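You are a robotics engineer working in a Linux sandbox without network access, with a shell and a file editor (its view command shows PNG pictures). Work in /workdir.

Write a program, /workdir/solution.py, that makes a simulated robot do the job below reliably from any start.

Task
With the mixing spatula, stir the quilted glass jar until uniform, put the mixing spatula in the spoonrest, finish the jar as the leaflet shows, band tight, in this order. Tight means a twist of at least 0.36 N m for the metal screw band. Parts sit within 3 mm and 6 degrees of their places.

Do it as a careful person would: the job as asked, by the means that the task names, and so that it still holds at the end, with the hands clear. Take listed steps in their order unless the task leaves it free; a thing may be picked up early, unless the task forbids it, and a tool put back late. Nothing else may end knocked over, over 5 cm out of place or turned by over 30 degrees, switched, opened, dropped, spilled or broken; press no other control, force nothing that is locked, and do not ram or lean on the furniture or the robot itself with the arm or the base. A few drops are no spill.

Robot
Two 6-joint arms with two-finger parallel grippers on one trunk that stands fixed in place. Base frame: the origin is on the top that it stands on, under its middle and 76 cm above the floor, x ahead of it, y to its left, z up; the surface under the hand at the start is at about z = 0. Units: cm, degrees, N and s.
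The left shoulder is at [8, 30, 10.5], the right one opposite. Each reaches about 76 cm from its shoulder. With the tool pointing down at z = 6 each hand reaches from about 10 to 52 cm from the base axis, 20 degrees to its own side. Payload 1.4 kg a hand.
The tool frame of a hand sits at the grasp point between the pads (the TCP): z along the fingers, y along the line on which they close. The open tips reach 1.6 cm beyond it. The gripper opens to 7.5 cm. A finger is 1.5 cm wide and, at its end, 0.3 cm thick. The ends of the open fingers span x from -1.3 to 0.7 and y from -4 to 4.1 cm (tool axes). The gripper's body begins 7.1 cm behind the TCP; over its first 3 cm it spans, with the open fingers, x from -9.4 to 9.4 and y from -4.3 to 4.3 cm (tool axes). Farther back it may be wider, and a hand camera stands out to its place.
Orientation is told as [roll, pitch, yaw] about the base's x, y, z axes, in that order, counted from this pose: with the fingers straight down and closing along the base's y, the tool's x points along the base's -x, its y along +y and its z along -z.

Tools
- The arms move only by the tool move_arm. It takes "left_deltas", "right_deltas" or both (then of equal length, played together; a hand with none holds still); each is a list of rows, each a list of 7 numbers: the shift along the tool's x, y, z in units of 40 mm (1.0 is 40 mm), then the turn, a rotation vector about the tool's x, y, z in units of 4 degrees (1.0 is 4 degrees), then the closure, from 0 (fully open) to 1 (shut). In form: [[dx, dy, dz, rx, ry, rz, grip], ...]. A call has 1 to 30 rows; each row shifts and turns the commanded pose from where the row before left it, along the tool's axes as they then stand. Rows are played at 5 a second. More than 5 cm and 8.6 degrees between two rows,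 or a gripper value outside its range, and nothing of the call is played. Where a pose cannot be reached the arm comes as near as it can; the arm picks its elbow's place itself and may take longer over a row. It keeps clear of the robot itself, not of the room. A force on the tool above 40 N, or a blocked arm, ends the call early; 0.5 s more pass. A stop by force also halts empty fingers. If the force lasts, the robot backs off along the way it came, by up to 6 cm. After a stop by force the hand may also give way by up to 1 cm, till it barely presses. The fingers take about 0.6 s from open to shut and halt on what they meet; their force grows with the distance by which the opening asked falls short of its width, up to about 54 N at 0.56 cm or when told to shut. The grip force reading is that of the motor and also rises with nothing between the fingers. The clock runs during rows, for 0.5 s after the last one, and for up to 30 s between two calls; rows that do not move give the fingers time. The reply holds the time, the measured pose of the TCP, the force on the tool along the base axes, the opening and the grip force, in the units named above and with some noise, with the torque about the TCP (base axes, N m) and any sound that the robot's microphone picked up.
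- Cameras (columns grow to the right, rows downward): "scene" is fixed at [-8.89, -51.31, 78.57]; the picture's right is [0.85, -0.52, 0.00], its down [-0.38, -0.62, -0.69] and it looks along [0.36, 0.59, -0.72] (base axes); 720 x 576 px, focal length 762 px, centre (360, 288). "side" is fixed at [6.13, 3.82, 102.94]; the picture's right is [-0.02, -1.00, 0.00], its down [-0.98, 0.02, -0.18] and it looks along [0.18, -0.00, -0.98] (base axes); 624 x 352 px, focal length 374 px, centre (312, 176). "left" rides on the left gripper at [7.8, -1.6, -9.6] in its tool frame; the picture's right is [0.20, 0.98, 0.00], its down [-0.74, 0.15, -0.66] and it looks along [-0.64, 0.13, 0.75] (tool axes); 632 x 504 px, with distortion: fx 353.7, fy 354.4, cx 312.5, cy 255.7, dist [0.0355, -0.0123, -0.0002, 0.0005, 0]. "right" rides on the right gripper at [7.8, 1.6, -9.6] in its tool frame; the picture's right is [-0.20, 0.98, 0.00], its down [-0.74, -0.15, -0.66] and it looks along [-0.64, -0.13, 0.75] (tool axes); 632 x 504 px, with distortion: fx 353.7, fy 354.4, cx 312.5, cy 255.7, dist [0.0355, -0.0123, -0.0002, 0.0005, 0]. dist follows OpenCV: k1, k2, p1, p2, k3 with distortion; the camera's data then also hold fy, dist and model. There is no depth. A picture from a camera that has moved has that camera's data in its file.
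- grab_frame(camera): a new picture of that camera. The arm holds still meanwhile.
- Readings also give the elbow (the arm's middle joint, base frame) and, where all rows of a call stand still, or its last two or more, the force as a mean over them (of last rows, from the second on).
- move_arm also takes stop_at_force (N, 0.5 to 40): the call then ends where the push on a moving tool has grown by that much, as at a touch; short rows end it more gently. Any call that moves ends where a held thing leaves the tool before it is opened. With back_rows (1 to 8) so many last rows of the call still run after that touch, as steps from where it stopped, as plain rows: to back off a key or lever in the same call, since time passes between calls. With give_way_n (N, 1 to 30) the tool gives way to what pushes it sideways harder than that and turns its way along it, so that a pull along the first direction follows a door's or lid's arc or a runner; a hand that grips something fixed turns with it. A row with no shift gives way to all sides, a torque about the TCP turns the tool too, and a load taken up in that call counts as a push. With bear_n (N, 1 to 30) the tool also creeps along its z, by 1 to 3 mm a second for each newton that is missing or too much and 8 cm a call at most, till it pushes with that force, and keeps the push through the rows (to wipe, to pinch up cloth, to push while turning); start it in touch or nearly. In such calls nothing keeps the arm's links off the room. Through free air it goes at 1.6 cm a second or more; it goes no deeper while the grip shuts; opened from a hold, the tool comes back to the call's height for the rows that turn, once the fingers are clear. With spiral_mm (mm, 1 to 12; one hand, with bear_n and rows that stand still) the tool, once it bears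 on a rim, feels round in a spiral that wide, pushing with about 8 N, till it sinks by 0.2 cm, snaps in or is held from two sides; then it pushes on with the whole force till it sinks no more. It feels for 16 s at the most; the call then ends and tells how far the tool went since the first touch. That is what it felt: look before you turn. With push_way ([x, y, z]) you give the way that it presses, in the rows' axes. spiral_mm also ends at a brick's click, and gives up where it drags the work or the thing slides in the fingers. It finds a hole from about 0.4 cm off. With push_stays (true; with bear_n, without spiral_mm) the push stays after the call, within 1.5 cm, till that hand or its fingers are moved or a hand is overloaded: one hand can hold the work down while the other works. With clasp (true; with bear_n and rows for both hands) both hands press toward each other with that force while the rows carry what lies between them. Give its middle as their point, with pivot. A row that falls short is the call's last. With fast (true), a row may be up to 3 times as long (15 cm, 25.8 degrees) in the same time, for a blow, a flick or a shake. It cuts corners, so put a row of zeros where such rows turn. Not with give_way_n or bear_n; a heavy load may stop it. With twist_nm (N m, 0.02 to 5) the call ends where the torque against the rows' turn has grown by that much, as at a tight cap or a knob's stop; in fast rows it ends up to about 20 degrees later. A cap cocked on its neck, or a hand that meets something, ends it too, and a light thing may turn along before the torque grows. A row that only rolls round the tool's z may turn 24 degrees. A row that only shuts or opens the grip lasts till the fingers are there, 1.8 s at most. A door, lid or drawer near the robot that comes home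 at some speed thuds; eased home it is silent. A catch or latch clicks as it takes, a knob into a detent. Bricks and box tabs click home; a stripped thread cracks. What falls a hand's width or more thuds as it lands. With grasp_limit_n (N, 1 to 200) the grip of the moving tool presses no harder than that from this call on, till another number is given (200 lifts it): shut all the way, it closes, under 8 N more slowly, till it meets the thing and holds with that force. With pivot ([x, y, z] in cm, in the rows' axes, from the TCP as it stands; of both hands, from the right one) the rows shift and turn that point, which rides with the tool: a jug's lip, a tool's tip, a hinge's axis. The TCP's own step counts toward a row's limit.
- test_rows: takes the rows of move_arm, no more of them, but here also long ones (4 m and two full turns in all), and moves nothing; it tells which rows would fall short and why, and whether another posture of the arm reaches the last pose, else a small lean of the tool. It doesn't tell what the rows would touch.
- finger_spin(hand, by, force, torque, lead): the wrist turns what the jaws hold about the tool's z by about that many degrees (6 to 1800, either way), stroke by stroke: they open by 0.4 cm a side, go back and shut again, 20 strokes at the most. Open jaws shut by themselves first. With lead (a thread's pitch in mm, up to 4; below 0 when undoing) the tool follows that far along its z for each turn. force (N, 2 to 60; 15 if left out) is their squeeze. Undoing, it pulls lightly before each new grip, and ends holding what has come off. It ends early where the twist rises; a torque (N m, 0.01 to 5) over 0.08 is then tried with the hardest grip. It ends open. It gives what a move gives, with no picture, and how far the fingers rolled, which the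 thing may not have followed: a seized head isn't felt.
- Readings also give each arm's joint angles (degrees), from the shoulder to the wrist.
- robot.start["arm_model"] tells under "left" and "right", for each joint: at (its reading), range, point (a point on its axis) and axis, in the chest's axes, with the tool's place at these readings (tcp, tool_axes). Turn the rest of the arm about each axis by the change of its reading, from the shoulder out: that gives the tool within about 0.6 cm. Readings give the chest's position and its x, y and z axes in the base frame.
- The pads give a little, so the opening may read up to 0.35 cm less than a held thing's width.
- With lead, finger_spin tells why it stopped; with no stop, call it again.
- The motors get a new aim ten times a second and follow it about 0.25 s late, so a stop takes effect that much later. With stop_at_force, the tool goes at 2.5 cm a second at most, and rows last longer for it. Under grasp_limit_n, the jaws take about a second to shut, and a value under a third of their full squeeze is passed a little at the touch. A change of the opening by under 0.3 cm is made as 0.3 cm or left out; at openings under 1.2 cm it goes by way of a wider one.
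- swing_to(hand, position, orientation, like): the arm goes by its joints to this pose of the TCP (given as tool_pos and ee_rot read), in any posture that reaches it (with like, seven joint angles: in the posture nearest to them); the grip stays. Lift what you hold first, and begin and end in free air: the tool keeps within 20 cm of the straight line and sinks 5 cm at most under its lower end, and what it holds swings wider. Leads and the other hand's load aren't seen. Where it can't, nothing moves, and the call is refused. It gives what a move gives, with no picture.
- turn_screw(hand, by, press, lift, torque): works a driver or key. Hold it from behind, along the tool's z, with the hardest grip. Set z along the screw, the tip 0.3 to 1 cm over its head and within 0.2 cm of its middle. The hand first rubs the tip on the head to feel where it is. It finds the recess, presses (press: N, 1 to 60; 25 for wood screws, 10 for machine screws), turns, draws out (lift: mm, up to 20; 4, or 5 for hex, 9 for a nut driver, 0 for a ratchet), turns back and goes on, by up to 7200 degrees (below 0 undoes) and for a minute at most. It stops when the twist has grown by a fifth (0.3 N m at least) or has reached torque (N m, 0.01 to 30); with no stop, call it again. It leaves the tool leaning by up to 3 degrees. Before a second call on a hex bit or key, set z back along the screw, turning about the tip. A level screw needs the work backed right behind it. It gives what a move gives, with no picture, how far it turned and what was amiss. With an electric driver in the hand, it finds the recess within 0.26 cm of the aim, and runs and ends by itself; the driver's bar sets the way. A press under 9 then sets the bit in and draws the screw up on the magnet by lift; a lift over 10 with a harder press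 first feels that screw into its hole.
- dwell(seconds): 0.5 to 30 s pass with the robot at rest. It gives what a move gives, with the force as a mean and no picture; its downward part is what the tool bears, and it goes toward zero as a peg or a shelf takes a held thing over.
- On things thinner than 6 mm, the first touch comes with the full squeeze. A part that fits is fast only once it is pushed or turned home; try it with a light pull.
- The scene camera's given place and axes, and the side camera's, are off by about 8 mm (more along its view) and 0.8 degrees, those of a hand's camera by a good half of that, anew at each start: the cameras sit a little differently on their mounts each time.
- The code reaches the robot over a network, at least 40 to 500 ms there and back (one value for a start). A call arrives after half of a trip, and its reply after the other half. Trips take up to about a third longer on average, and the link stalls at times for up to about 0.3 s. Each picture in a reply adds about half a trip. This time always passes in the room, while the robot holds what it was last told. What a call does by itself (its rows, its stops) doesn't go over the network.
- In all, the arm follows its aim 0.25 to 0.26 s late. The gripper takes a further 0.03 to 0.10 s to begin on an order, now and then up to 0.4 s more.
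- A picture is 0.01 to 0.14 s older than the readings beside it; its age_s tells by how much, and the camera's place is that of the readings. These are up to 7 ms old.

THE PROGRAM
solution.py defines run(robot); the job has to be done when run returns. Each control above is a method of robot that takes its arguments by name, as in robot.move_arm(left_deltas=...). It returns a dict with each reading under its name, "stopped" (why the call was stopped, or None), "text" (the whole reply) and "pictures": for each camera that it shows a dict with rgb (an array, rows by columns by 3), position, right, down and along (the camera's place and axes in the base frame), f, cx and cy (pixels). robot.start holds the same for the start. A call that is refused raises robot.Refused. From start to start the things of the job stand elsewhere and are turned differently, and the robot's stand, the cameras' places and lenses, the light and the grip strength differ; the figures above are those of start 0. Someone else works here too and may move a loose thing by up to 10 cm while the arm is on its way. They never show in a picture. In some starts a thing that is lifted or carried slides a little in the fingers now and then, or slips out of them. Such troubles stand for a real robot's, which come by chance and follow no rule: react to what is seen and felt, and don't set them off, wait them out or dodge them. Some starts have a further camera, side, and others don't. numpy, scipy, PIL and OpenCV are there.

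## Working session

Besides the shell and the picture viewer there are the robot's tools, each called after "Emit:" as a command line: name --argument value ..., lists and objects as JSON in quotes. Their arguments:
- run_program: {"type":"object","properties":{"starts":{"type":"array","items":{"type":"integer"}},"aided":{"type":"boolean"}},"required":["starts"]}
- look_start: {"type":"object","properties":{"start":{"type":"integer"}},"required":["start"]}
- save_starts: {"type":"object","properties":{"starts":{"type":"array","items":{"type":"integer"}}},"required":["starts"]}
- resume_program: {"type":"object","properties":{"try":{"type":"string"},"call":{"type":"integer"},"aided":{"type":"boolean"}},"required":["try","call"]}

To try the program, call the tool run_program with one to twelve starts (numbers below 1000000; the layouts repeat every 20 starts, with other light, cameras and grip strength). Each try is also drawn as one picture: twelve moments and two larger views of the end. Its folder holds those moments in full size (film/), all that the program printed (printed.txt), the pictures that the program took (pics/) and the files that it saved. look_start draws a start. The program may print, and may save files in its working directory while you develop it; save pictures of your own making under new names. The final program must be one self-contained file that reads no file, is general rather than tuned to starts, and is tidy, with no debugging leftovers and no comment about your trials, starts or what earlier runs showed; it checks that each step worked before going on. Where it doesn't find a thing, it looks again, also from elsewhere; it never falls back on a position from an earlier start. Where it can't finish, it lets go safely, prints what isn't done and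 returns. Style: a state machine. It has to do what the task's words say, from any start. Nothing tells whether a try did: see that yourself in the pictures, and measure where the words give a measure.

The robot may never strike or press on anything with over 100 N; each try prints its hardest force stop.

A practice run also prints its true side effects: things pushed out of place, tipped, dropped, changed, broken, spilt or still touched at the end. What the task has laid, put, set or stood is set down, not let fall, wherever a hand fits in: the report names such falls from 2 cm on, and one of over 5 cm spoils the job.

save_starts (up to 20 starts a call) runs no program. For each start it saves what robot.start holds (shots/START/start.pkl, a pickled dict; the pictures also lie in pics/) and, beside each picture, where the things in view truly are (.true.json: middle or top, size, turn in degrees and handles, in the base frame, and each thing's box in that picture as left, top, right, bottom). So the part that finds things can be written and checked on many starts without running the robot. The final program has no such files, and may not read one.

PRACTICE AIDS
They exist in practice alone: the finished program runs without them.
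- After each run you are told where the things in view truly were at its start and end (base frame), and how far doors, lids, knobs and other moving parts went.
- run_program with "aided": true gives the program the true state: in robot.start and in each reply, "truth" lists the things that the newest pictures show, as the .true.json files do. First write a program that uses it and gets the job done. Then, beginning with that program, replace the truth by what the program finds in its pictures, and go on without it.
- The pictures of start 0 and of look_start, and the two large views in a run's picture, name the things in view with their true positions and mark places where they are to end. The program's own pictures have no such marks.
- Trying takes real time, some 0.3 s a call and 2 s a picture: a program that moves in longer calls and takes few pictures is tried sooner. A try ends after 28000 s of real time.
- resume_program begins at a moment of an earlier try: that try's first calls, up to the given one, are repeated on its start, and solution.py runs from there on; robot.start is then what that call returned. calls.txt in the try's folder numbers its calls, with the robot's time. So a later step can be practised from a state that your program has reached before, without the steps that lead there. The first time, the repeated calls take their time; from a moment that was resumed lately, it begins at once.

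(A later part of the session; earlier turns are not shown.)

Emit:
run_program --starts '[60,61,62,63,64,65,66,67,68,69,70,71]'

```text
start 60: the program ran to its end; ended at 828 s after 441 calls; force stops 0; side effects: none; picture: runs/061_start60/film.png
truly, at the start (base frame, cm): mixing spatula middle [16.3, -14.1, 0.3], turned -16.0 degrees; quilted glass jar middle [31.1, 5.1, 5.1], turned -90.0 degrees; spoonrest inside top [42.0, -7.5, 0.4], turned -90.0 degrees; flat metal lid middle [21.0, 13.7, 2.1], turned -93.0 degrees; round scrub label middle [43.4, 30.4, 3.9], turned -90.0 degrees; jar collar middle [42.2, 12.1, 1.7], turned -90.0 degrees; small wooden scoop middle [46.6, 24.0, 4.5], turned -90.0 degrees; essential oil vial middle [46.6, 18.5, 3.6], turned -90.0 degrees; metal screw band middle [28.5, 24.9, 0.8], turned -60.0 degrees; jar finishing board middle [43.0, 19.5, 2.0], turned -90.0 degrees; lid middle [33.5, 41.5, 7.5], turned -80.0 degrees; vanilla cap middle [26.0, 34.5, 9.8], turned -78.0 degrees; medium measuring spoon middle [30.9, -25.0, 0.6], turned 7.0 degrees; small measuring spoon middle [29.1, -29.9, 0.5], turned -2.0 degrees; lavender oil bottle middle [33.5, 41.5, 4.0], turned -80.0 degrees; vanilla extract bottle middle [26.0, 34.5, 5.1], turned -78.0 degrees
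truly, at the end (base frame, cm): mixing spatula middle [42.3, -7.2, 0.7], turned 91.0 degrees; quilted glass jar middle [31.5, 5.5, 5.1], turned -91.0 degrees; spoonrest inside top [42.0, -7.5, 0.4], turned -90.0 degrees; flat metal lid middle [31.5, 5.5, 10.2], turned 0.0 degrees; round scrub label middle [31.7, 5.5, 10.4], turned -87.0 degrees; jar collar middle [31.5, 5.4, 10.0], turned -89.0 degrees; small wooden scoop middle [31.5, 0.6, 10.2], turned -89.0 degrees; essential oil vial middle [31.4, 10.3, 9.8], turned -89.0 degrees; metal screw band middle [31.5, 5.5, 9.7], turned 105.0 degrees; vanilla cap middle [26.0, 34.5, 9.8], turned -78.0 degrees; vanilla extract bottle middle [26.0, 34.5, 5.1], turned -78.0 degrees; lid middle [33.5, 41.5, 7.5], turned -80.0 degrees; small measuring spoon middle [29.1, -29.9, 0.5], turned -2.0 degrees; medium measuring spoon middle [30.9, -25.0, 0.6], turned 7.0 degrees; lavender oil bottle middle [33.5, 41.5, 4.0], turned -80.0 degrees; lid middle [30.0, 48.5, 7.5], turned -105.0 degrees
truly, parts that move: kitchen scale tare button slides from 0 (shut) to 2 (open) mm: -0 at the start, -0 to -0 on the way, -0 at the end
The jar is finished.

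start 61: the program ran to its end; ended at 985 s after 444 calls; force stops 0; side effects: none; picture: runs/061_start61/film.png
truly, at the start (base frame, cm): mixing spatula middle [25.9, -13.3, 0.3], turned -12.0 degrees; quilted glass jar middle [31.1, 5.1, 5.1], turned -90.0 degrees; spoonrest inside top [42.0, -7.5, 0.4], turned -90.0 degrees; flat metal lid middle [21.4, 16.1, 2.1], turned -90.0 degrees; round scrub label middle [43.2, 30.9, 3.9], turned -91.0 degrees; jar collar middle [41.8, 12.6, 1.7], turned -91.0 degrees; small wooden scoop middle [46.4, 24.5, 4.5], turned -91.0 degrees; essential oil vial middle [46.3, 19.0, 3.6], turned -91.0 degrees; metal screw band middle [28.5, 24.9, 0.8], turned -60.0 degrees; jar finishing board middle [42.7, 20.0, 2.0], turned -91.0 degrees; lid middle [33.5, 41.5, 7.5], turned -80.0 degrees; vanilla cap middle [26.0, 34.5, 9.8], turned -78.0 degrees; medium measuring spoon middle [30.9, -25.0, 0.6], turned 7.0 degrees; small measuring spoon middle [29.1, -29.9, 0.5], turned -2.0 degrees; lavender oil bottle middle [33.5, 41.5, 4.0], turned -80.0 degrees; vanilla extract bottle middle [26.0, 34.5, 5.1], turned -78.0 degrees
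truly, at the end (base frame, cm): mixing spatula middle [41.7, -7.6, 0.7], turned 89.0 degrees; quilted glass jar middle [31.1, 5.4, 5.1], turned -86.0 degrees; spoonrest inside top [42.0, -7.5, 0.4], turned -90.0 degrees; flat metal lid middle [31.1, 5.4, 10.2], turned -94.0 degrees; round scrub label middle [31.8, 5.5, 10.4], turned -97.0 degrees; jar collar middle [41.9, 12.6, 1.7], turned -91.0 degrees; small wooden scoop middle [46.4, 24.5, 4.5], turned -91.0 degrees; essential oil vial middle [46.3, 19.0, 3.6], turned -91.0 degrees; metal screw band middle [31.1, 5.4, 9.7], turned 119.0 degrees; vanilla cap middle [26.0, 34.5, 9.8], turned -78.0 degrees; vanilla extract bottle middle [26.0, 34.5, 5.1], turned -78.0 degrees; lid middle [33.5, 41.5, 7.5], turned -80.0 degrees; small measuring spoon middle [29.1, -29.9, 0.5], turned -2.0 degrees; medium measuring spoon middle [30.9, -25.0, 0.6], turned 7.0 degrees; lavender oil bottle middle [33.5, 41.5, 4.0], turned -80.0 degrees; lid middle [30.0, 48.5, 7.5], turned -105.0 degrees
truly, parts that move: kitchen scale tare button slides from 0 (shut) to 2 (open) mm: -0 at the start, -0 to -0 on the way, -0 at the end
  the label is off the middle
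  the label is off the middle
  the label is off the middle
  the label is off the middle
Not done: smooth the label; take the collar; fit the collar; seat the collar; take the scoop; stand the scoop in its ear; take the vial; stand the vial in its ear

start 62: the program ran to its end; ended at 822 s after 402 calls; force stops 0; side effects: none; picture: runs/061_start62/film.png
truly, at the start (base frame, cm): mixing spatula middle [17.6, -14.3, 0.3], turned -10.0 degrees; quilted glass jar middle [31.1, 5.1, 5.1], turned -90.0 degrees; spoonrest inside top [42.0, -7.5, 0.4], turned -90.0 degrees; flat metal lid middle [20.5, 13.7, 2.1], turned -82.0 degrees; round scrub label middle [43.4, 30.4, 3.9], turned -90.0 degrees; jar collar middle [42.2, 12.1, 1.7], turned -90.0 degrees; small wooden scoop middle [46.6, 24.0, 4.5], turned -90.0 degrees; essential oil vial middle [46.6, 18.5, 3.6], turned -90.0 degrees; metal screw band middle [28.5, 24.9, 0.8], turned -60.0 degrees; jar finishing board middle [43.0, 19.5, 2.0], turned -90.0 degrees; lid middle [33.5, 41.5, 7.5], turned -80.0 degrees; vanilla cap middle [26.0, 34.5, 9.8], turned -78.0 degrees; medium measuring spoon middle [30.9, -25.0, 0.6], turned 7.0 degrees; small measuring spoon middle [29.1, -29.9, 0.5], turned -2.0 degrees; lavender oil bottle middle [33.5, 41.5, 4.0], turned -80.0 degrees; vanilla extract bottle middle [26.0, 34.5, 5.1], turned -78.0 degrees
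truly, at the end (base frame, cm): mixing spatula middle [41.7, -7.5, 0.7], turned 90.0 degrees; quilted glass jar middle [31.3, 5.5, 5.1], turned -90.0 degrees; spoonrest inside top [42.0, -7.5, 0.4], turned -90.0 degrees; flat metal lid middle [31.3, 5.5, 10.2], turned 11.0 degrees; round scrub label middle [31.2, 5.7, 10.4], turned -92.0 degrees; jar collar middle [31.3, 5.5, 10.0], turned -88.0 degrees; small wooden scoop middle [31.4, 0.7, 10.2], turned -88.0 degrees; essential oil vial middle [31.2, 10.4, 9.8], turned -91.0 degrees; metal screw band middle [31.3, 5.5, 9.7], turned 6.0 degrees; vanilla cap middle [26.0, 34.5, 9.8], turned -78.0 degrees; vanilla extract bottle middle [26.0, 34.5, 5.1], turned -78.0 degrees; lid middle [33.5, 41.5, 7.5], turned -80.0 degrees; small measuring spoon middle [29.1, -29.9, 0.5], turned -2.0 degrees; medium measuring spoon middle [30.9, -25.0, 0.6], turned 7.0 degrees; lavender oil bottle middle [33.5, 41.5, 4.0], turned -80.0 degrees; lid middle [30.0, 48.5, 7.5], turned -105.0 degrees
truly, parts that move: kitchen scale tare button slides from 0 (shut) to 2 (open) mm: -0 at the start, -0 to -0 on the way, -0 at the end
The jar is finished.

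start 63: the program ran to its end; ended at 876 s after 445 calls; force stops 0; side effects: none; picture: runs/061_start63/film.png
truly, at the start (base frame, cm): mixing spatula middle [28.2, -18.2, 0.3], turned 1.0 degrees; quilted glass jar middle [31.1, 5.1, 5.1], turned -90.0 degrees; spoonrest inside top [42.0, -7.5, 0.4], turned -90.0 degrees; flat metal lid middle [22.7, 14.5, 2.1], turned -71.0 degrees; round scrub label middle [43.4, 30.4, 3.9], turned -90.0 degrees; jar collar middle [42.2, 12.1, 1.7], turned -90.0 degrees; small wooden scoop middle [46.6, 24.0, 4.5], turned -90.0 degrees; essential oil vial middle [46.6, 18.5, 3.6], turned -90.0 degrees; metal screw band middle [28.5, 24.9, 0.8], turned -60.0 degrees; jar finishing board middle [43.0, 19.5, 2.0], turned -90.0 degrees; lid middle [33.5, 41.5, 7.5], turned -80.0 degrees; vanilla cap middle [26.0, 34.5, 9.8], turned -78.0 degrees; medium measuring spoon middle [30.9, -25.0, 0.6], turned 7.0 degrees; small measuring spoon middle [29.1, -29.9, 0.5], turned -2.0 degrees; lavender oil bottle middle [33.5, 41.5, 4.0], turned -80.0 degrees; vanilla extract bottle middle [26.0, 34.5, 5.1], turned -78.0 degrees
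truly, at the end (base frame, cm): mixing spatula middle [41.8, -7.3, 0.7], turned 90.0 degrees; quilted glass jar middle [31.5, 5.8, 5.1], turned -92.0 degrees; spoonrest inside top [42.0, -7.5, 0.4], turned -90.0 degrees; flat metal lid middle [31.5, 5.9, 10.2], turned -70.0 degrees; round scrub label middle [31.8, 6.0, 10.4], turned -83.0 degrees; jar collar middle [31.4, 5.8, 10.0], turned -89.0 degrees; small wooden scoop middle [31.5, 1.0, 10.1], turned -88.0 degrees; essential oil vial middle [31.3, 10.7, 9.8], turned -91.0 degrees; metal screw band middle [31.5, 5.8, 9.7], turned 18.0 degrees; vanilla cap middle [26.0, 34.5, 9.8], turned -78.0 degrees; vanilla extract bottle middle [26.0, 34.5, 5.1], turned -78.0 degrees; lid middle [33.5, 41.5, 7.5], turned -80.0 degrees; small measuring spoon middle [29.1, -29.9, 0.5], turned -2.0 degrees; medium measuring spoon middle [30.9, -25.0, 0.6], turned 7.0 degrees; lavender oil bottle middle [33.5, 41.5, 4.0], turned -80.0 degrees; lid middle [30.0, 48.5, 7.5], turned -105.0 degrees
  the spatula is no longer where it was
The jar is finished.

start 64: the program ran to its end; ended at 823 s after 416 calls; force stops 0; side effects: none; picture: runs/061_start64/film.png
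truly, at the start (base frame, cm): mixing spatula middle [27.0, -16.6, 0.3], turned -18.0 degrees; quilted glass jar middle [31.1, 5.1, 5.1], turned -90.0 degrees; spoonrest inside top [42.0, -7.5, 0.4], turned -90.0 degrees; flat metal lid middle [21.3, 15.0, 2.1], turned -87.0 degrees; round scrub label middle [43.4, 30.4, 3.9], turned -90.0 degrees; jar collar middle [42.2, 12.1, 1.7], turned -90.0 degrees; small wooden scoop middle [46.6, 24.0, 4.5], turned -90.0 degrees; essential oil vial middle [46.6, 18.5, 3.6], turned -90.0 degrees; metal screw band middle [28.5, 24.9, 0.8], turned -60.0 degrees; jar finishing board middle [43.0, 19.5, 2.0], turned -90.0 degrees; lid middle [33.5, 41.5, 7.5], turned -80.0 degrees; vanilla cap middle [26.0, 34.5, 9.8], turned -78.0 degrees; medium measuring spoon middle [30.9, -25.0, 0.6], turned 7.0 degrees; small measuring spoon middle [29.1, -29.9, 0.5], turned -2.0 degrees; lavender oil bottle middle [33.5, 41.5, 4.0], turned -80.0 degrees; vanilla extract bottle middle [26.0, 34.5, 5.1], turned -78.0 degrees
truly, at the end (base frame, cm): mixing spatula middle [41.9, -7.6, 0.7], turned 89.0 degrees; quilted glass jar middle [31.4, 5.7, 5.1], turned -92.0 degrees; spoonrest inside top [42.0, -7.5, 0.4], turned -90.0 degrees; flat metal lid middle [31.4, 5.7, 10.2], turned -93.0 degrees; round scrub label middle [31.6, 5.8, 10.4], turned -90.0 degrees; jar collar middle [31.3, 5.8, 10.0], turned -90.0 degrees; small wooden scoop middle [31.3, 0.9, 10.1], turned -90.0 degrees; essential oil vial middle [31.4, 10.7, 9.8], turned -92.0 degrees; metal screw band middle [31.4, 5.7, 9.7], turned -54.0 degrees; vanilla cap middle [26.0, 34.5, 9.8], turned -78.0 degrees; vanilla extract bottle middle [26.0, 34.5, 5.1], turned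 -78.0 degrees; lid middle [33.5, 41.5, 7.5], turned -80.0 degrees; small measuring spoon middle [29.1, -29.9, 0.5], turned -2.0 degrees; medium measuring spoon middle [30.9, -25.0, 0.6], turned 7.0 degrees; lavender oil bottle middle [33.5, 41.5, 4.0], turned -80.0 degrees; lid middle [30.0, 48.5, 7.5], turned -105.0 degrees
truly, parts that move: kitchen scale tare button slides from 0 (shut) to 2 (open) mm: -0 at the start, -0 to -0 on the way, -0 at the end
The jar is finished.

start 65: the program ran to its end; ended at 892 s after 457 calls; force stops 0; side effects: none; picture: runs/061_start65/film.png
truly, at the start (base frame, cm): mixing spatula middle [17.8, -17.6, 0.3], turned -2.0 degrees; quilted glass jar middle [31.1, 5.1, 5.1], turned -90.0 degrees; spoonrest inside top [42.0, -7.5, 0.4], turned -90.0 degrees; flat metal lid middle [24.4, 15.5, 2.1], turned -77.0 degrees; round scrub label middle [43.4, 30.4, 3.9], turned -90.0 degrees; jar collar middle [42.2, 12.1, 1.7], turned -90.0 degrees; small wooden scoop middle [46.6, 24.0, 4.5], turned -90.0 degrees; essential oil vial middle [46.6, 18.5, 3.6], turned -90.0 degrees; metal screw band middle [28.5, 24.9, 0.8], turned -60.0 degrees; jar finishing board middle [43.0, 19.5, 2.0], turned -90.0 degrees; lid middle [33.5, 41.5, 7.5], turned -80.0 degrees; vanilla cap middle [26.0, 34.5, 9.8], turned -78.0 degrees; medium measuring spoon middle [30.9, -25.0, 0.6], turned 7.0 degrees; small measuring spoon middle [29.1, -29.9, 0.5], turned -2.0 degrees; lavender oil bottle middle [33.5, 41.5, 4.0], turned -80.0 degrees; vanilla extract bottle middle [26.0, 34.5, 5.1], turned -78.0 degrees
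truly, at the end (base frame, cm): mixing spatula middle [41.5, -8.0, 0.7], turned 90.0 degrees; quilted glass jar middle [31.5, 5.8, 5.1], turned -90.0 degrees; spoonrest inside top [42.0, -7.5, 0.4], turned -90.0 degrees; flat metal lid middle [31.5, 5.9, 10.2], turned -79.0 degrees; round scrub label middle [31.9, 5.9, 10.4], turned -90.0 degrees; jar collar middle [42.2, 12.1, 1.7], turned -90.0 degrees; small wooden scoop middle [46.7, 24.0, 4.5], turned -90.0 degrees; essential oil vial middle [46.7, 18.5, 3.6], turned -90.0 degrees; metal screw band middle [31.5, 5.8, 9.7], turned 30.0 degrees; vanilla cap middle [26.0, 34.5, 9.8], turned -78.0 degrees; vanilla extract bottle middle [26.0, 34.5, 5.1], turned -78.0 degrees; lid middle [33.5, 41.5, 7.5], turned -80.0 degrees; small measuring spoon middle [29.1, -29.9, 0.5], turned -2.0 degrees; medium measuring spoon middle [30.9, -25.0, 0.6], turned 7.0 degrees; lavender oil bottle middle [33.5, 41.5, 4.0], turned -80.0 degrees; lid middle [30.0, 48.5, 7.5], turned -105.0 degrees
truly, parts that move: kitchen scale tare button slides from 0 (shut) to 2 (open) mm: -0 at the start, -0 to -0 on the way, -0 at the end
  the label is off the middle
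  the label is off the middle
  the label is off the middle
  the label is off the middle
Not done: smooth the label; take the collar; fit the collar; seat the collar; take the scoop; stand the scoop in its ear; take the vial; stand the vial in its ear

start 66: the program ran to its end; ended at 864 s after 427 calls; force stops 0; side effects: none; picture: runs/061_start66/film.png
truly, at the start (base frame, cm): mixing spatula middle [26.5, -16.3, 0.3], turned -25.0 degrees; quilted glass jar middle [31.1, 5.1, 5.1], turned -90.0 degrees; spoonrest inside top [42.0, -7.5, 0.4], turned -90.0 degrees; flat metal lid middle [23.9, 15.5, 2.1], turned -83.0 degrees; round scrub label middle [43.4, 30.4, 3.9], turned -90.0 degrees; jar collar middle [42.2, 12.1, 1.7], turned -90.0 degrees; small wooden scoop middle [46.6, 24.0, 4.5], turned -90.0 degrees; essential oil vial middle [46.6, 18.5, 3.6], turned -90.0 degrees; metal screw band middle [28.5, 24.9, 0.8], turned -60.0 degrees; jar finishing board middle [43.0, 19.5, 2.0], turned -90.0 degrees; lid middle [33.5, 41.5, 7.5], turned -80.0 degrees; vanilla cap middle [26.0, 34.5, 9.8], turned -78.0 degrees; medium measuring spoon middle [30.9, -25.0, 0.6], turned 7.0 degrees; small measuring spoon middle [29.1, -29.9, 0.5], turned -2.0 degrees; lavender oil bottle middle [33.5, 41.5, 4.0], turned -80.0 degrees; vanilla extract bottle middle [26.0, 34.5, 5.1], turned -78.0 degrees
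truly, at the end (base frame, cm): mixing spatula middle [41.7, -7.4, 0.7], turned 90.0 degrees; quilted glass jar middle [31.3, 5.7, 5.1], turned -92.0 degrees; spoonrest inside top [42.0, -7.5, 0.4], turned -90.0 degrees; flat metal lid middle [31.4, 5.7, 10.2], turned -80.0 degrees; round scrub label middle [31.7, 5.6, 10.4], turned -94.0 degrees; jar collar middle [31.4, 5.6, 10.0], turned -91.0 degrees; small wooden scoop middle [31.3, 0.8, 10.1], turned -91.0 degrees; essential oil vial middle [31.4, 10.5, 9.8], turned -89.0 degrees; metal screw band middle [31.3, 5.7, 9.7], turned 9.0 degrees; vanilla cap middle [26.0, 34.5, 9.8], turned -78.0 degrees; vanilla extract bottle middle [26.0, 34.5, 5.1], turned -78.0 degrees; lid middle [33.5, 41.5, 7.5], turned -80.0 degrees; small measuring spoon middle [29.1, -29.9, 0.5], turned -2.0 degrees; medium measuring spoon middle [30.9, -25.0, 0.6], turned 7.0 degrees; lavender oil bottle middle [33.5, 41.5, 4.0], turned -80.0 degrees; lid middle [30.0, 48.5, 7.5], turned -105.0 degrees
truly, parts that move: kitchen scale tare button slides from 0 (shut) to 2 (open) mm: -0 at the start, -0 to -0 on the way, -0 at the end
The jar is finished.

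start 67: the program ran to its end; ended at 838 s after 418 calls; force stops 0; side effects: none; picture: runs/061_start67/film.png
truly, at the start (base frame, cm): mixing spatula middle [19.8, -16.6, 0.3], turned -2.0 degrees; quilted glass jar middle [31.1, 5.1, 5.1], turned -90.0 degrees; spoonrest inside top [42.0, -7.5, 0.4], turned -90.0 degrees; flat metal lid middle [25.3, 15.3, 2.1], turned -90.0 degrees; round scrub label middle [43.1, 29.9, 3.9], turned -91.0 degrees; jar collar middle [41.7, 11.6, 1.7], turned -91.0 degrees; small wooden scoop middle [46.2, 23.4, 4.5], turned -91.0 degrees; essential oil vial middle [46.2, 17.9, 3.6], turned -91.0 degrees; metal screw band middle [28.5, 24.9, 0.8], turned -60.0 degrees; jar finishing board middle [42.6, 19.0, 2.0], turned -91.0 degrees; lid middle [33.5, 41.5, 7.5], turned -80.0 degrees; vanilla cap middle [26.0, 34.5, 9.8], turned -78.0 degrees; medium measuring spoon middle [30.9, -25.0, 0.6], turned 7.0 degrees; small measuring spoon middle [29.1, -29.9, 0.5], turned -2.0 degrees; lavender oil bottle middle [33.5, 41.5, 4.0], turned -80.0 degrees; vanilla extract bottle middle [26.0, 34.5, 5.1], turned -78.0 degrees
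truly, at the end (base frame, cm): mixing spatula middle [41.9, -7.4, 0.7], turned 90.0 degrees; quilted glass jar middle [31.4, 5.6, 5.1], turned -90.0 degrees; spoonrest inside top [42.0, -7.5, 0.4], turned -90.0 degrees; flat metal lid middle [31.4, 5.6, 10.2], turned -96.0 degrees; round scrub label middle [31.6, 5.7, 10.4], turned -98.0 degrees; jar collar middle [31.3, 5.6, 10.0], turned -89.0 degrees; small wooden scoop middle [31.4, 0.7, 10.1], turned -89.0 degrees; essential oil vial middle [31.3, 10.4, 9.8], turned -91.0 degrees; metal screw band middle [31.4, 5.6, 9.7], turned 101.0 degrees; vanilla cap middle [26.0, 34.5, 9.8], turned -78.0 degrees; vanilla extract bottle middle [26.0, 34.5, 5.1], turned -78.0 degrees; lid middle [33.5, 41.5, 7.5], turned -80.0 degrees; small measuring spoon middle [29.1, -29.9, 0.5], turned -2.0 degrees; medium measuring spoon middle [30.9, -25.0, 0.6], turned 7.0 degrees; lavender oil bottle middle [33.5, 41.5, 4.0], turned -80.0 degrees; lid middle [30.0, 48.5, 7.5], turned -105.0 degrees
The jar is finished.

start 68: the program ran to its end; ended at 869 s after 435 calls; force stops 0; side effects: none; picture: runs/061_start68/film.png
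truly, at the start (base frame, cm): mixing spatula middle [24.7, -13.4, 0.3], turned -8.0 degrees; quilted glass jar middle [31.1, 5.1, 5.1], turned -90.0 degrees; spoonrest inside top [42.0, -7.5, 0.4], turned -90.0 degrees; flat metal lid middle [26.0, 14.8, 2.1], turned -86.0 degrees; round scrub label middle [42.6, 30.9, 3.9], turned -88.0 degrees; jar collar middle [41.9, 12.6, 1.7], turned -88.0 degrees; small wooden scoop middle [46.0, 24.6, 4.5], turned -88.0 degrees; essential oil vial middle [46.1, 19.1, 3.6], turned -88.0 degrees; metal screw band middle [28.5, 24.9, 0.8], turned -60.0 degrees; jar finishing board middle [42.5, 20.0, 2.0], turned -88.0 degrees; lid middle [33.5, 41.5, 7.5], turned -80.0 degrees; vanilla cap middle [26.0, 34.5, 9.8], turned -78.0 degrees; medium measuring spoon middle [30.9, -25.0, 0.6], turned 7.0 degrees; small measuring spoon middle [29.1, -29.9, 0.5], turned -2.0 degrees; lavender oil bottle middle [33.5, 41.5, 4.0], turned -80.0 degrees; vanilla extract bottle middle [26.0, 34.5, 5.1], turned -78.0 degrees
truly, at the end (base frame, cm): mixing spatula middle [41.8, -7.4, 0.7], turned 90.0 degrees; quilted glass jar middle [31.7, 5.6, 5.1], turned -91.0 degrees; spoonrest inside top [42.0, -7.5, 0.4], turned -90.0 degrees; flat metal lid middle [31.7, 5.6, 10.2], turned -88.0 degrees; round scrub label middle [32.1, 5.5, 10.4], turned -90.0 degrees; jar collar middle [42.1, 15.5, 1.7], turned -89.0 degrees; small wooden scoop middle [46.0, 24.6, 4.5], turned -89.0 degrees; essential oil vial middle [46.1, 19.1, 3.6], turned -88.0 degrees; metal screw band middle [31.7, 5.6, 9.7], turned 106.0 degrees; vanilla cap middle [26.0, 34.5, 9.8], turned -78.0 degrees; vanilla extract bottle middle [26.0, 34.5, 5.1], turned -78.0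 degrees; lid middle [33.5, 41.5, 7.5], turned -80.0 degrees; small measuring spoon middle [29.1, -29.9, 0.5], turned -2.0 degrees; medium measuring spoon middle [30.9, -25.0, 0.6], turned 7.0 degrees; lavender oil bottle middle [33.5, 41.5, 4.0], turned -80.0 degrees; lid middle [30.0, 48.5, 7.5], turned -105.0 degrees
truly, parts that move: kitchen scale tare button slides from 0 (shut) to 2 (open) mm: -0 at the start, -0 to -0 on the way, -0 at the end
  the label is off the middle
  the label is off the middle
  the label is off the middle
  the label is off the middle
Not done: smooth the label; take the collar; fit the collar; seat the collar; take the scoop; stand the scoop in its ear; take the vial; stand the vial in its ear

start 69: the program ran to its end; ended at 894 s after 451 calls; force stops 0; side effects: none; picture: runs/061_start69/film.png
truly, at the start (base frame, cm): mixing spatula middle [25.7, -17.6, 0.3], turned -17.0 degrees; quilted glass jar middle [31.1, 5.1, 5.1], turned -90.0 degrees; spoonrest inside top [42.0, -7.5, 0.4], turned -90.0 degrees; flat metal lid middle [21.8, 13.7, 2.1], turned -98.0 degrees; round scrub label middle [43.2, 30.0, 3.9], turned -90.0 degrees; jar collar middle [42.0, 11.7, 1.7], turned -90.0 degrees; small wooden scoop middle [46.4, 23.6, 4.5], turned -90.0 degrees; essential oil vial middle [46.4, 18.1, 3.6], turned -90.0 degrees; metal screw band middle [28.5, 24.9, 0.8], turned -60.0 degrees; jar finishing board middle [42.8, 19.1, 2.0], turned -90.0 degrees; lid middle [33.5, 41.5, 7.5], turned -80.0 degrees; vanilla cap middle [26.0, 34.5, 9.8], turned -78.0 degrees; medium measuring spoon middle [30.9, -25.0, 0.6], turned 7.0 degrees; small measuring spoon middle [29.1, -29.9, 0.5], turned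 -2.0 degrees; lavender oil bottle middle [33.5, 41.5, 4.0], turned -80.0 degrees; vanilla extract bottle middle [26.0, 34.5, 5.1], turned -78.0 degrees
truly, at the end (base frame, cm): mixing spatula middle [41.8, -7.2, 0.7], turned 89.0 degrees; quilted glass jar middle [31.4, 5.6, 5.1], turned -89.0 degrees; spoonrest inside top [42.0, -7.5, 0.4], turned -90.0 degrees; flat metal lid middle [31.4, 5.6, 10.2], turned 7.0 degrees; round scrub label middle [31.6, 5.4, 10.4], turned -88.0 degrees; jar collar middle [31.4, 5.5, 10.0], turned -89.0 degrees; small wooden scoop middle [31.5, 0.7, 10.2], turned -89.0 degrees; essential oil vial middle [31.3, 10.4, 9.8], turned -89.0 degrees; metal screw band middle [31.4, 5.6, 9.7], turned -47.0 degrees; vanilla cap middle [26.0, 34.5, 9.8], turned -78.0 degrees; vanilla extract bottle middle [26.0, 34.5, 5.1], turned -78.0 degrees; lid middle [33.5, 41.5, 7.5], turned -80.0 degrees; small measuring spoon middle [29.1, -29.9, 0.5], turned -2.0 degrees; medium measuring spoon middle [30.9, -25.0, 0.6], turned 7.0 degrees; lavender oil bottle middle [33.5, 41.5, 4.0], turned -80.0 degrees; lid middle [30.0, 48.5, 7.5], turned -105.0 degrees
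truly, parts that move: kitchen scale tare button slides from 0 (shut) to 2 (open) mm: -0 at the start, -0 to -0 on the way, -0 at the end
  the spatula is no longer where it was
The jar is finished.

start 70: the program ran to its end; ended at 810 s after 435 calls; force stops 0; side effects: none; picture: runs/061_start70/film.png
truly, at the start (base frame, cm): mixing spatula middle [16.6, -14.0, 0.3], turned 7.0 degrees; quilted glass jar middle [31.1, 5.1, 5.1], turned -90.0 degrees; spoonrest inside top [42.0, -7.5, 0.4], turned -90.0 degrees; flat metal lid middle [24.9, 15.5, 2.1], turned -89.0 degrees; round scrub label middle [43.4, 30.4, 3.9], turned -90.0 degrees; jar collar middle [42.2, 12.1, 1.7], turned -90.0 degrees; small wooden scoop middle [46.6, 24.0, 4.5], turned -90.0 degrees; essential oil vial middle [46.6, 18.5, 3.6], turned -90.0 degrees; metal screw band middle [28.5, 24.9, 0.8], turned -60.0 degrees; jar finishing board middle [43.0, 19.5, 2.0], turned -90.0 degrees; lid middle [33.5, 41.5, 7.5], turned -80.0 degrees; vanilla cap middle [26.0, 34.5, 9.8], turned -78.0 degrees; medium measuring spoon middle [30.9, -25.0, 0.6], turned 7.0 degrees; small measuring spoon middle [29.1, -29.9, 0.5], turned -2.0 degrees; lavender oil bottle middle [33.5, 41.5, 4.0], turned -80.0 degrees; vanilla extract bottle middle [26.0, 34.5, 5.1], turned -78.0 degrees
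truly, at the end (base frame, cm): mixing spatula middle [41.7, -7.4, 0.7], turned 90.0 degrees; quilted glass jar middle [31.3, 6.1, 5.1], turned -92.0 degrees; spoonrest inside top [42.0, -7.5, 0.4], turned -90.0 degrees; flat metal lid middle [31.3, 6.1, 10.2], turned -89.0 degrees; round scrub label middle [31.5, 6.1, 10.4], turned -87.0 degrees; jar collar middle [31.3, 6.1, 10.0], turned -89.0 degrees; small wooden scoop middle [31.4, 1.2, 10.1], turned -89.0 degrees; essential oil vial middle [31.2, 11.0, 9.8], turned -89.0 degrees; metal screw band middle [31.3, 6.1, 9.7], turned 17.0 degrees; vanilla cap middle [26.0, 34.5, 9.8], turned -78.0 degrees; vanilla extract bottle middle [26.0, 34.5, 5.1], turned -78.0 degrees; lid middle [33.5, 41.5, 7.5], turned -80.0 degrees; small measuring spoon middle [29.1, -29.9, 0.5], turned -2.0 degrees; medium measuring spoon middle [30.9, -25.0, 0.6], turned 7.0 degrees; lavender oil bottle middle [33.5, 41.5, 4.0], turned -80.0 degrees; lid middle [30.0, 48.5, 7.5], turned -105.0 degrees
truly, parts that move: kitchen scale tare button slides from 0 (shut) to 2 (open) mm: -0 at the start, -0 to -0 on the way, -0 at the end
The jar is finished.

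start 71: the program ran to its end; ended at 1005 s after 456 calls; force stops 0; side effects: none; picture: runs/061_start71/film.png
truly, at the start (base frame, cm): mixing spatula middle [24.7, -19.0, 0.3], turned 3.0 degrees; quilted glass jar middle [31.1, 5.1, 5.1], turned -90.0 degrees; spoonrest inside top [42.0, -7.5, 0.4], turned -90.0 degrees; flat metal lid middle [20.4, 13.9, 2.1], turned -101.0 degrees; round scrub label middle [43.4, 30.4, 3.9], turned -90.0 degrees; jar collar middle [42.2, 12.1, 1.7], turned -90.0 degrees; small wooden scoop middle [46.6, 24.0, 4.5], turned -90.0 degrees; essential oil vial middle [46.6, 18.5, 3.6], turned -90.0 degrees; metal screw band middle [28.5, 24.9, 0.8], turned -60.0 degrees; jar finishing board middle [43.0, 19.5, 2.0], turned -90.0 degrees; lid middle [33.5, 41.5, 7.5], turned -80.0 degrees; vanilla cap middle [26.0, 34.5, 9.8], turned -78.0 degrees; medium measuring spoon middle [30.9, -25.0, 0.6], turned 7.0 degrees; small measuring spoon middle [29.1, -29.9, 0.5], turned -2.0 degrees; lavender oil bottle middle [33.5, 41.5, 4.0], turned -80.0 degrees; vanilla extract bottle middle [26.0, 34.5, 5.1], turned -78.0 degrees
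truly, at the end (base frame, cm): mixing spatula middle [41.8, -7.4, 0.7], turned 90.0 degrees; quilted glass jar middle [31.4, 5.5, 5.1], turned -89.0 degrees; spoonrest inside top [42.0, -7.5, 0.4], turned -90.0 degrees; flat metal lid middle [31.4, 5.5, 10.2], turned 1.0 degrees; round scrub label middle [31.5, 5.5, 10.4], turned -95.0 degrees; jar collar middle [31.4, 5.5, 10.0], turned -92.0 degrees; small wooden scoop middle [31.3, 0.7, 10.2], turned -93.0 degrees; essential oil vial middle [31.6, 10.4, 9.8], turned -90.0 degrees; metal screw band middle [31.4, 5.5, 9.7], turned 105.0 degrees; vanilla cap middle [26.0, 34.5, 9.8], turned -78.0 degrees; vanilla extract bottle middle [26.0, 34.5, 5.1], turned -78.0 degrees; lid middle [33.5, 41.5, 7.5], turned -80.0 degrees; small measuring spoon middle [29.1, -29.9, 0.5], turned -2.0 degrees; lavender oil bottle middle [33.5, 41.5, 4.0], turned -80.0 degrees; medium measuring spoon middle [30.9, -25.0, 0.6], turned 7.0 degrees; lid middle [30.0, 48.5, 7.5], turned -105.0 degrees
The jar is finished.
```

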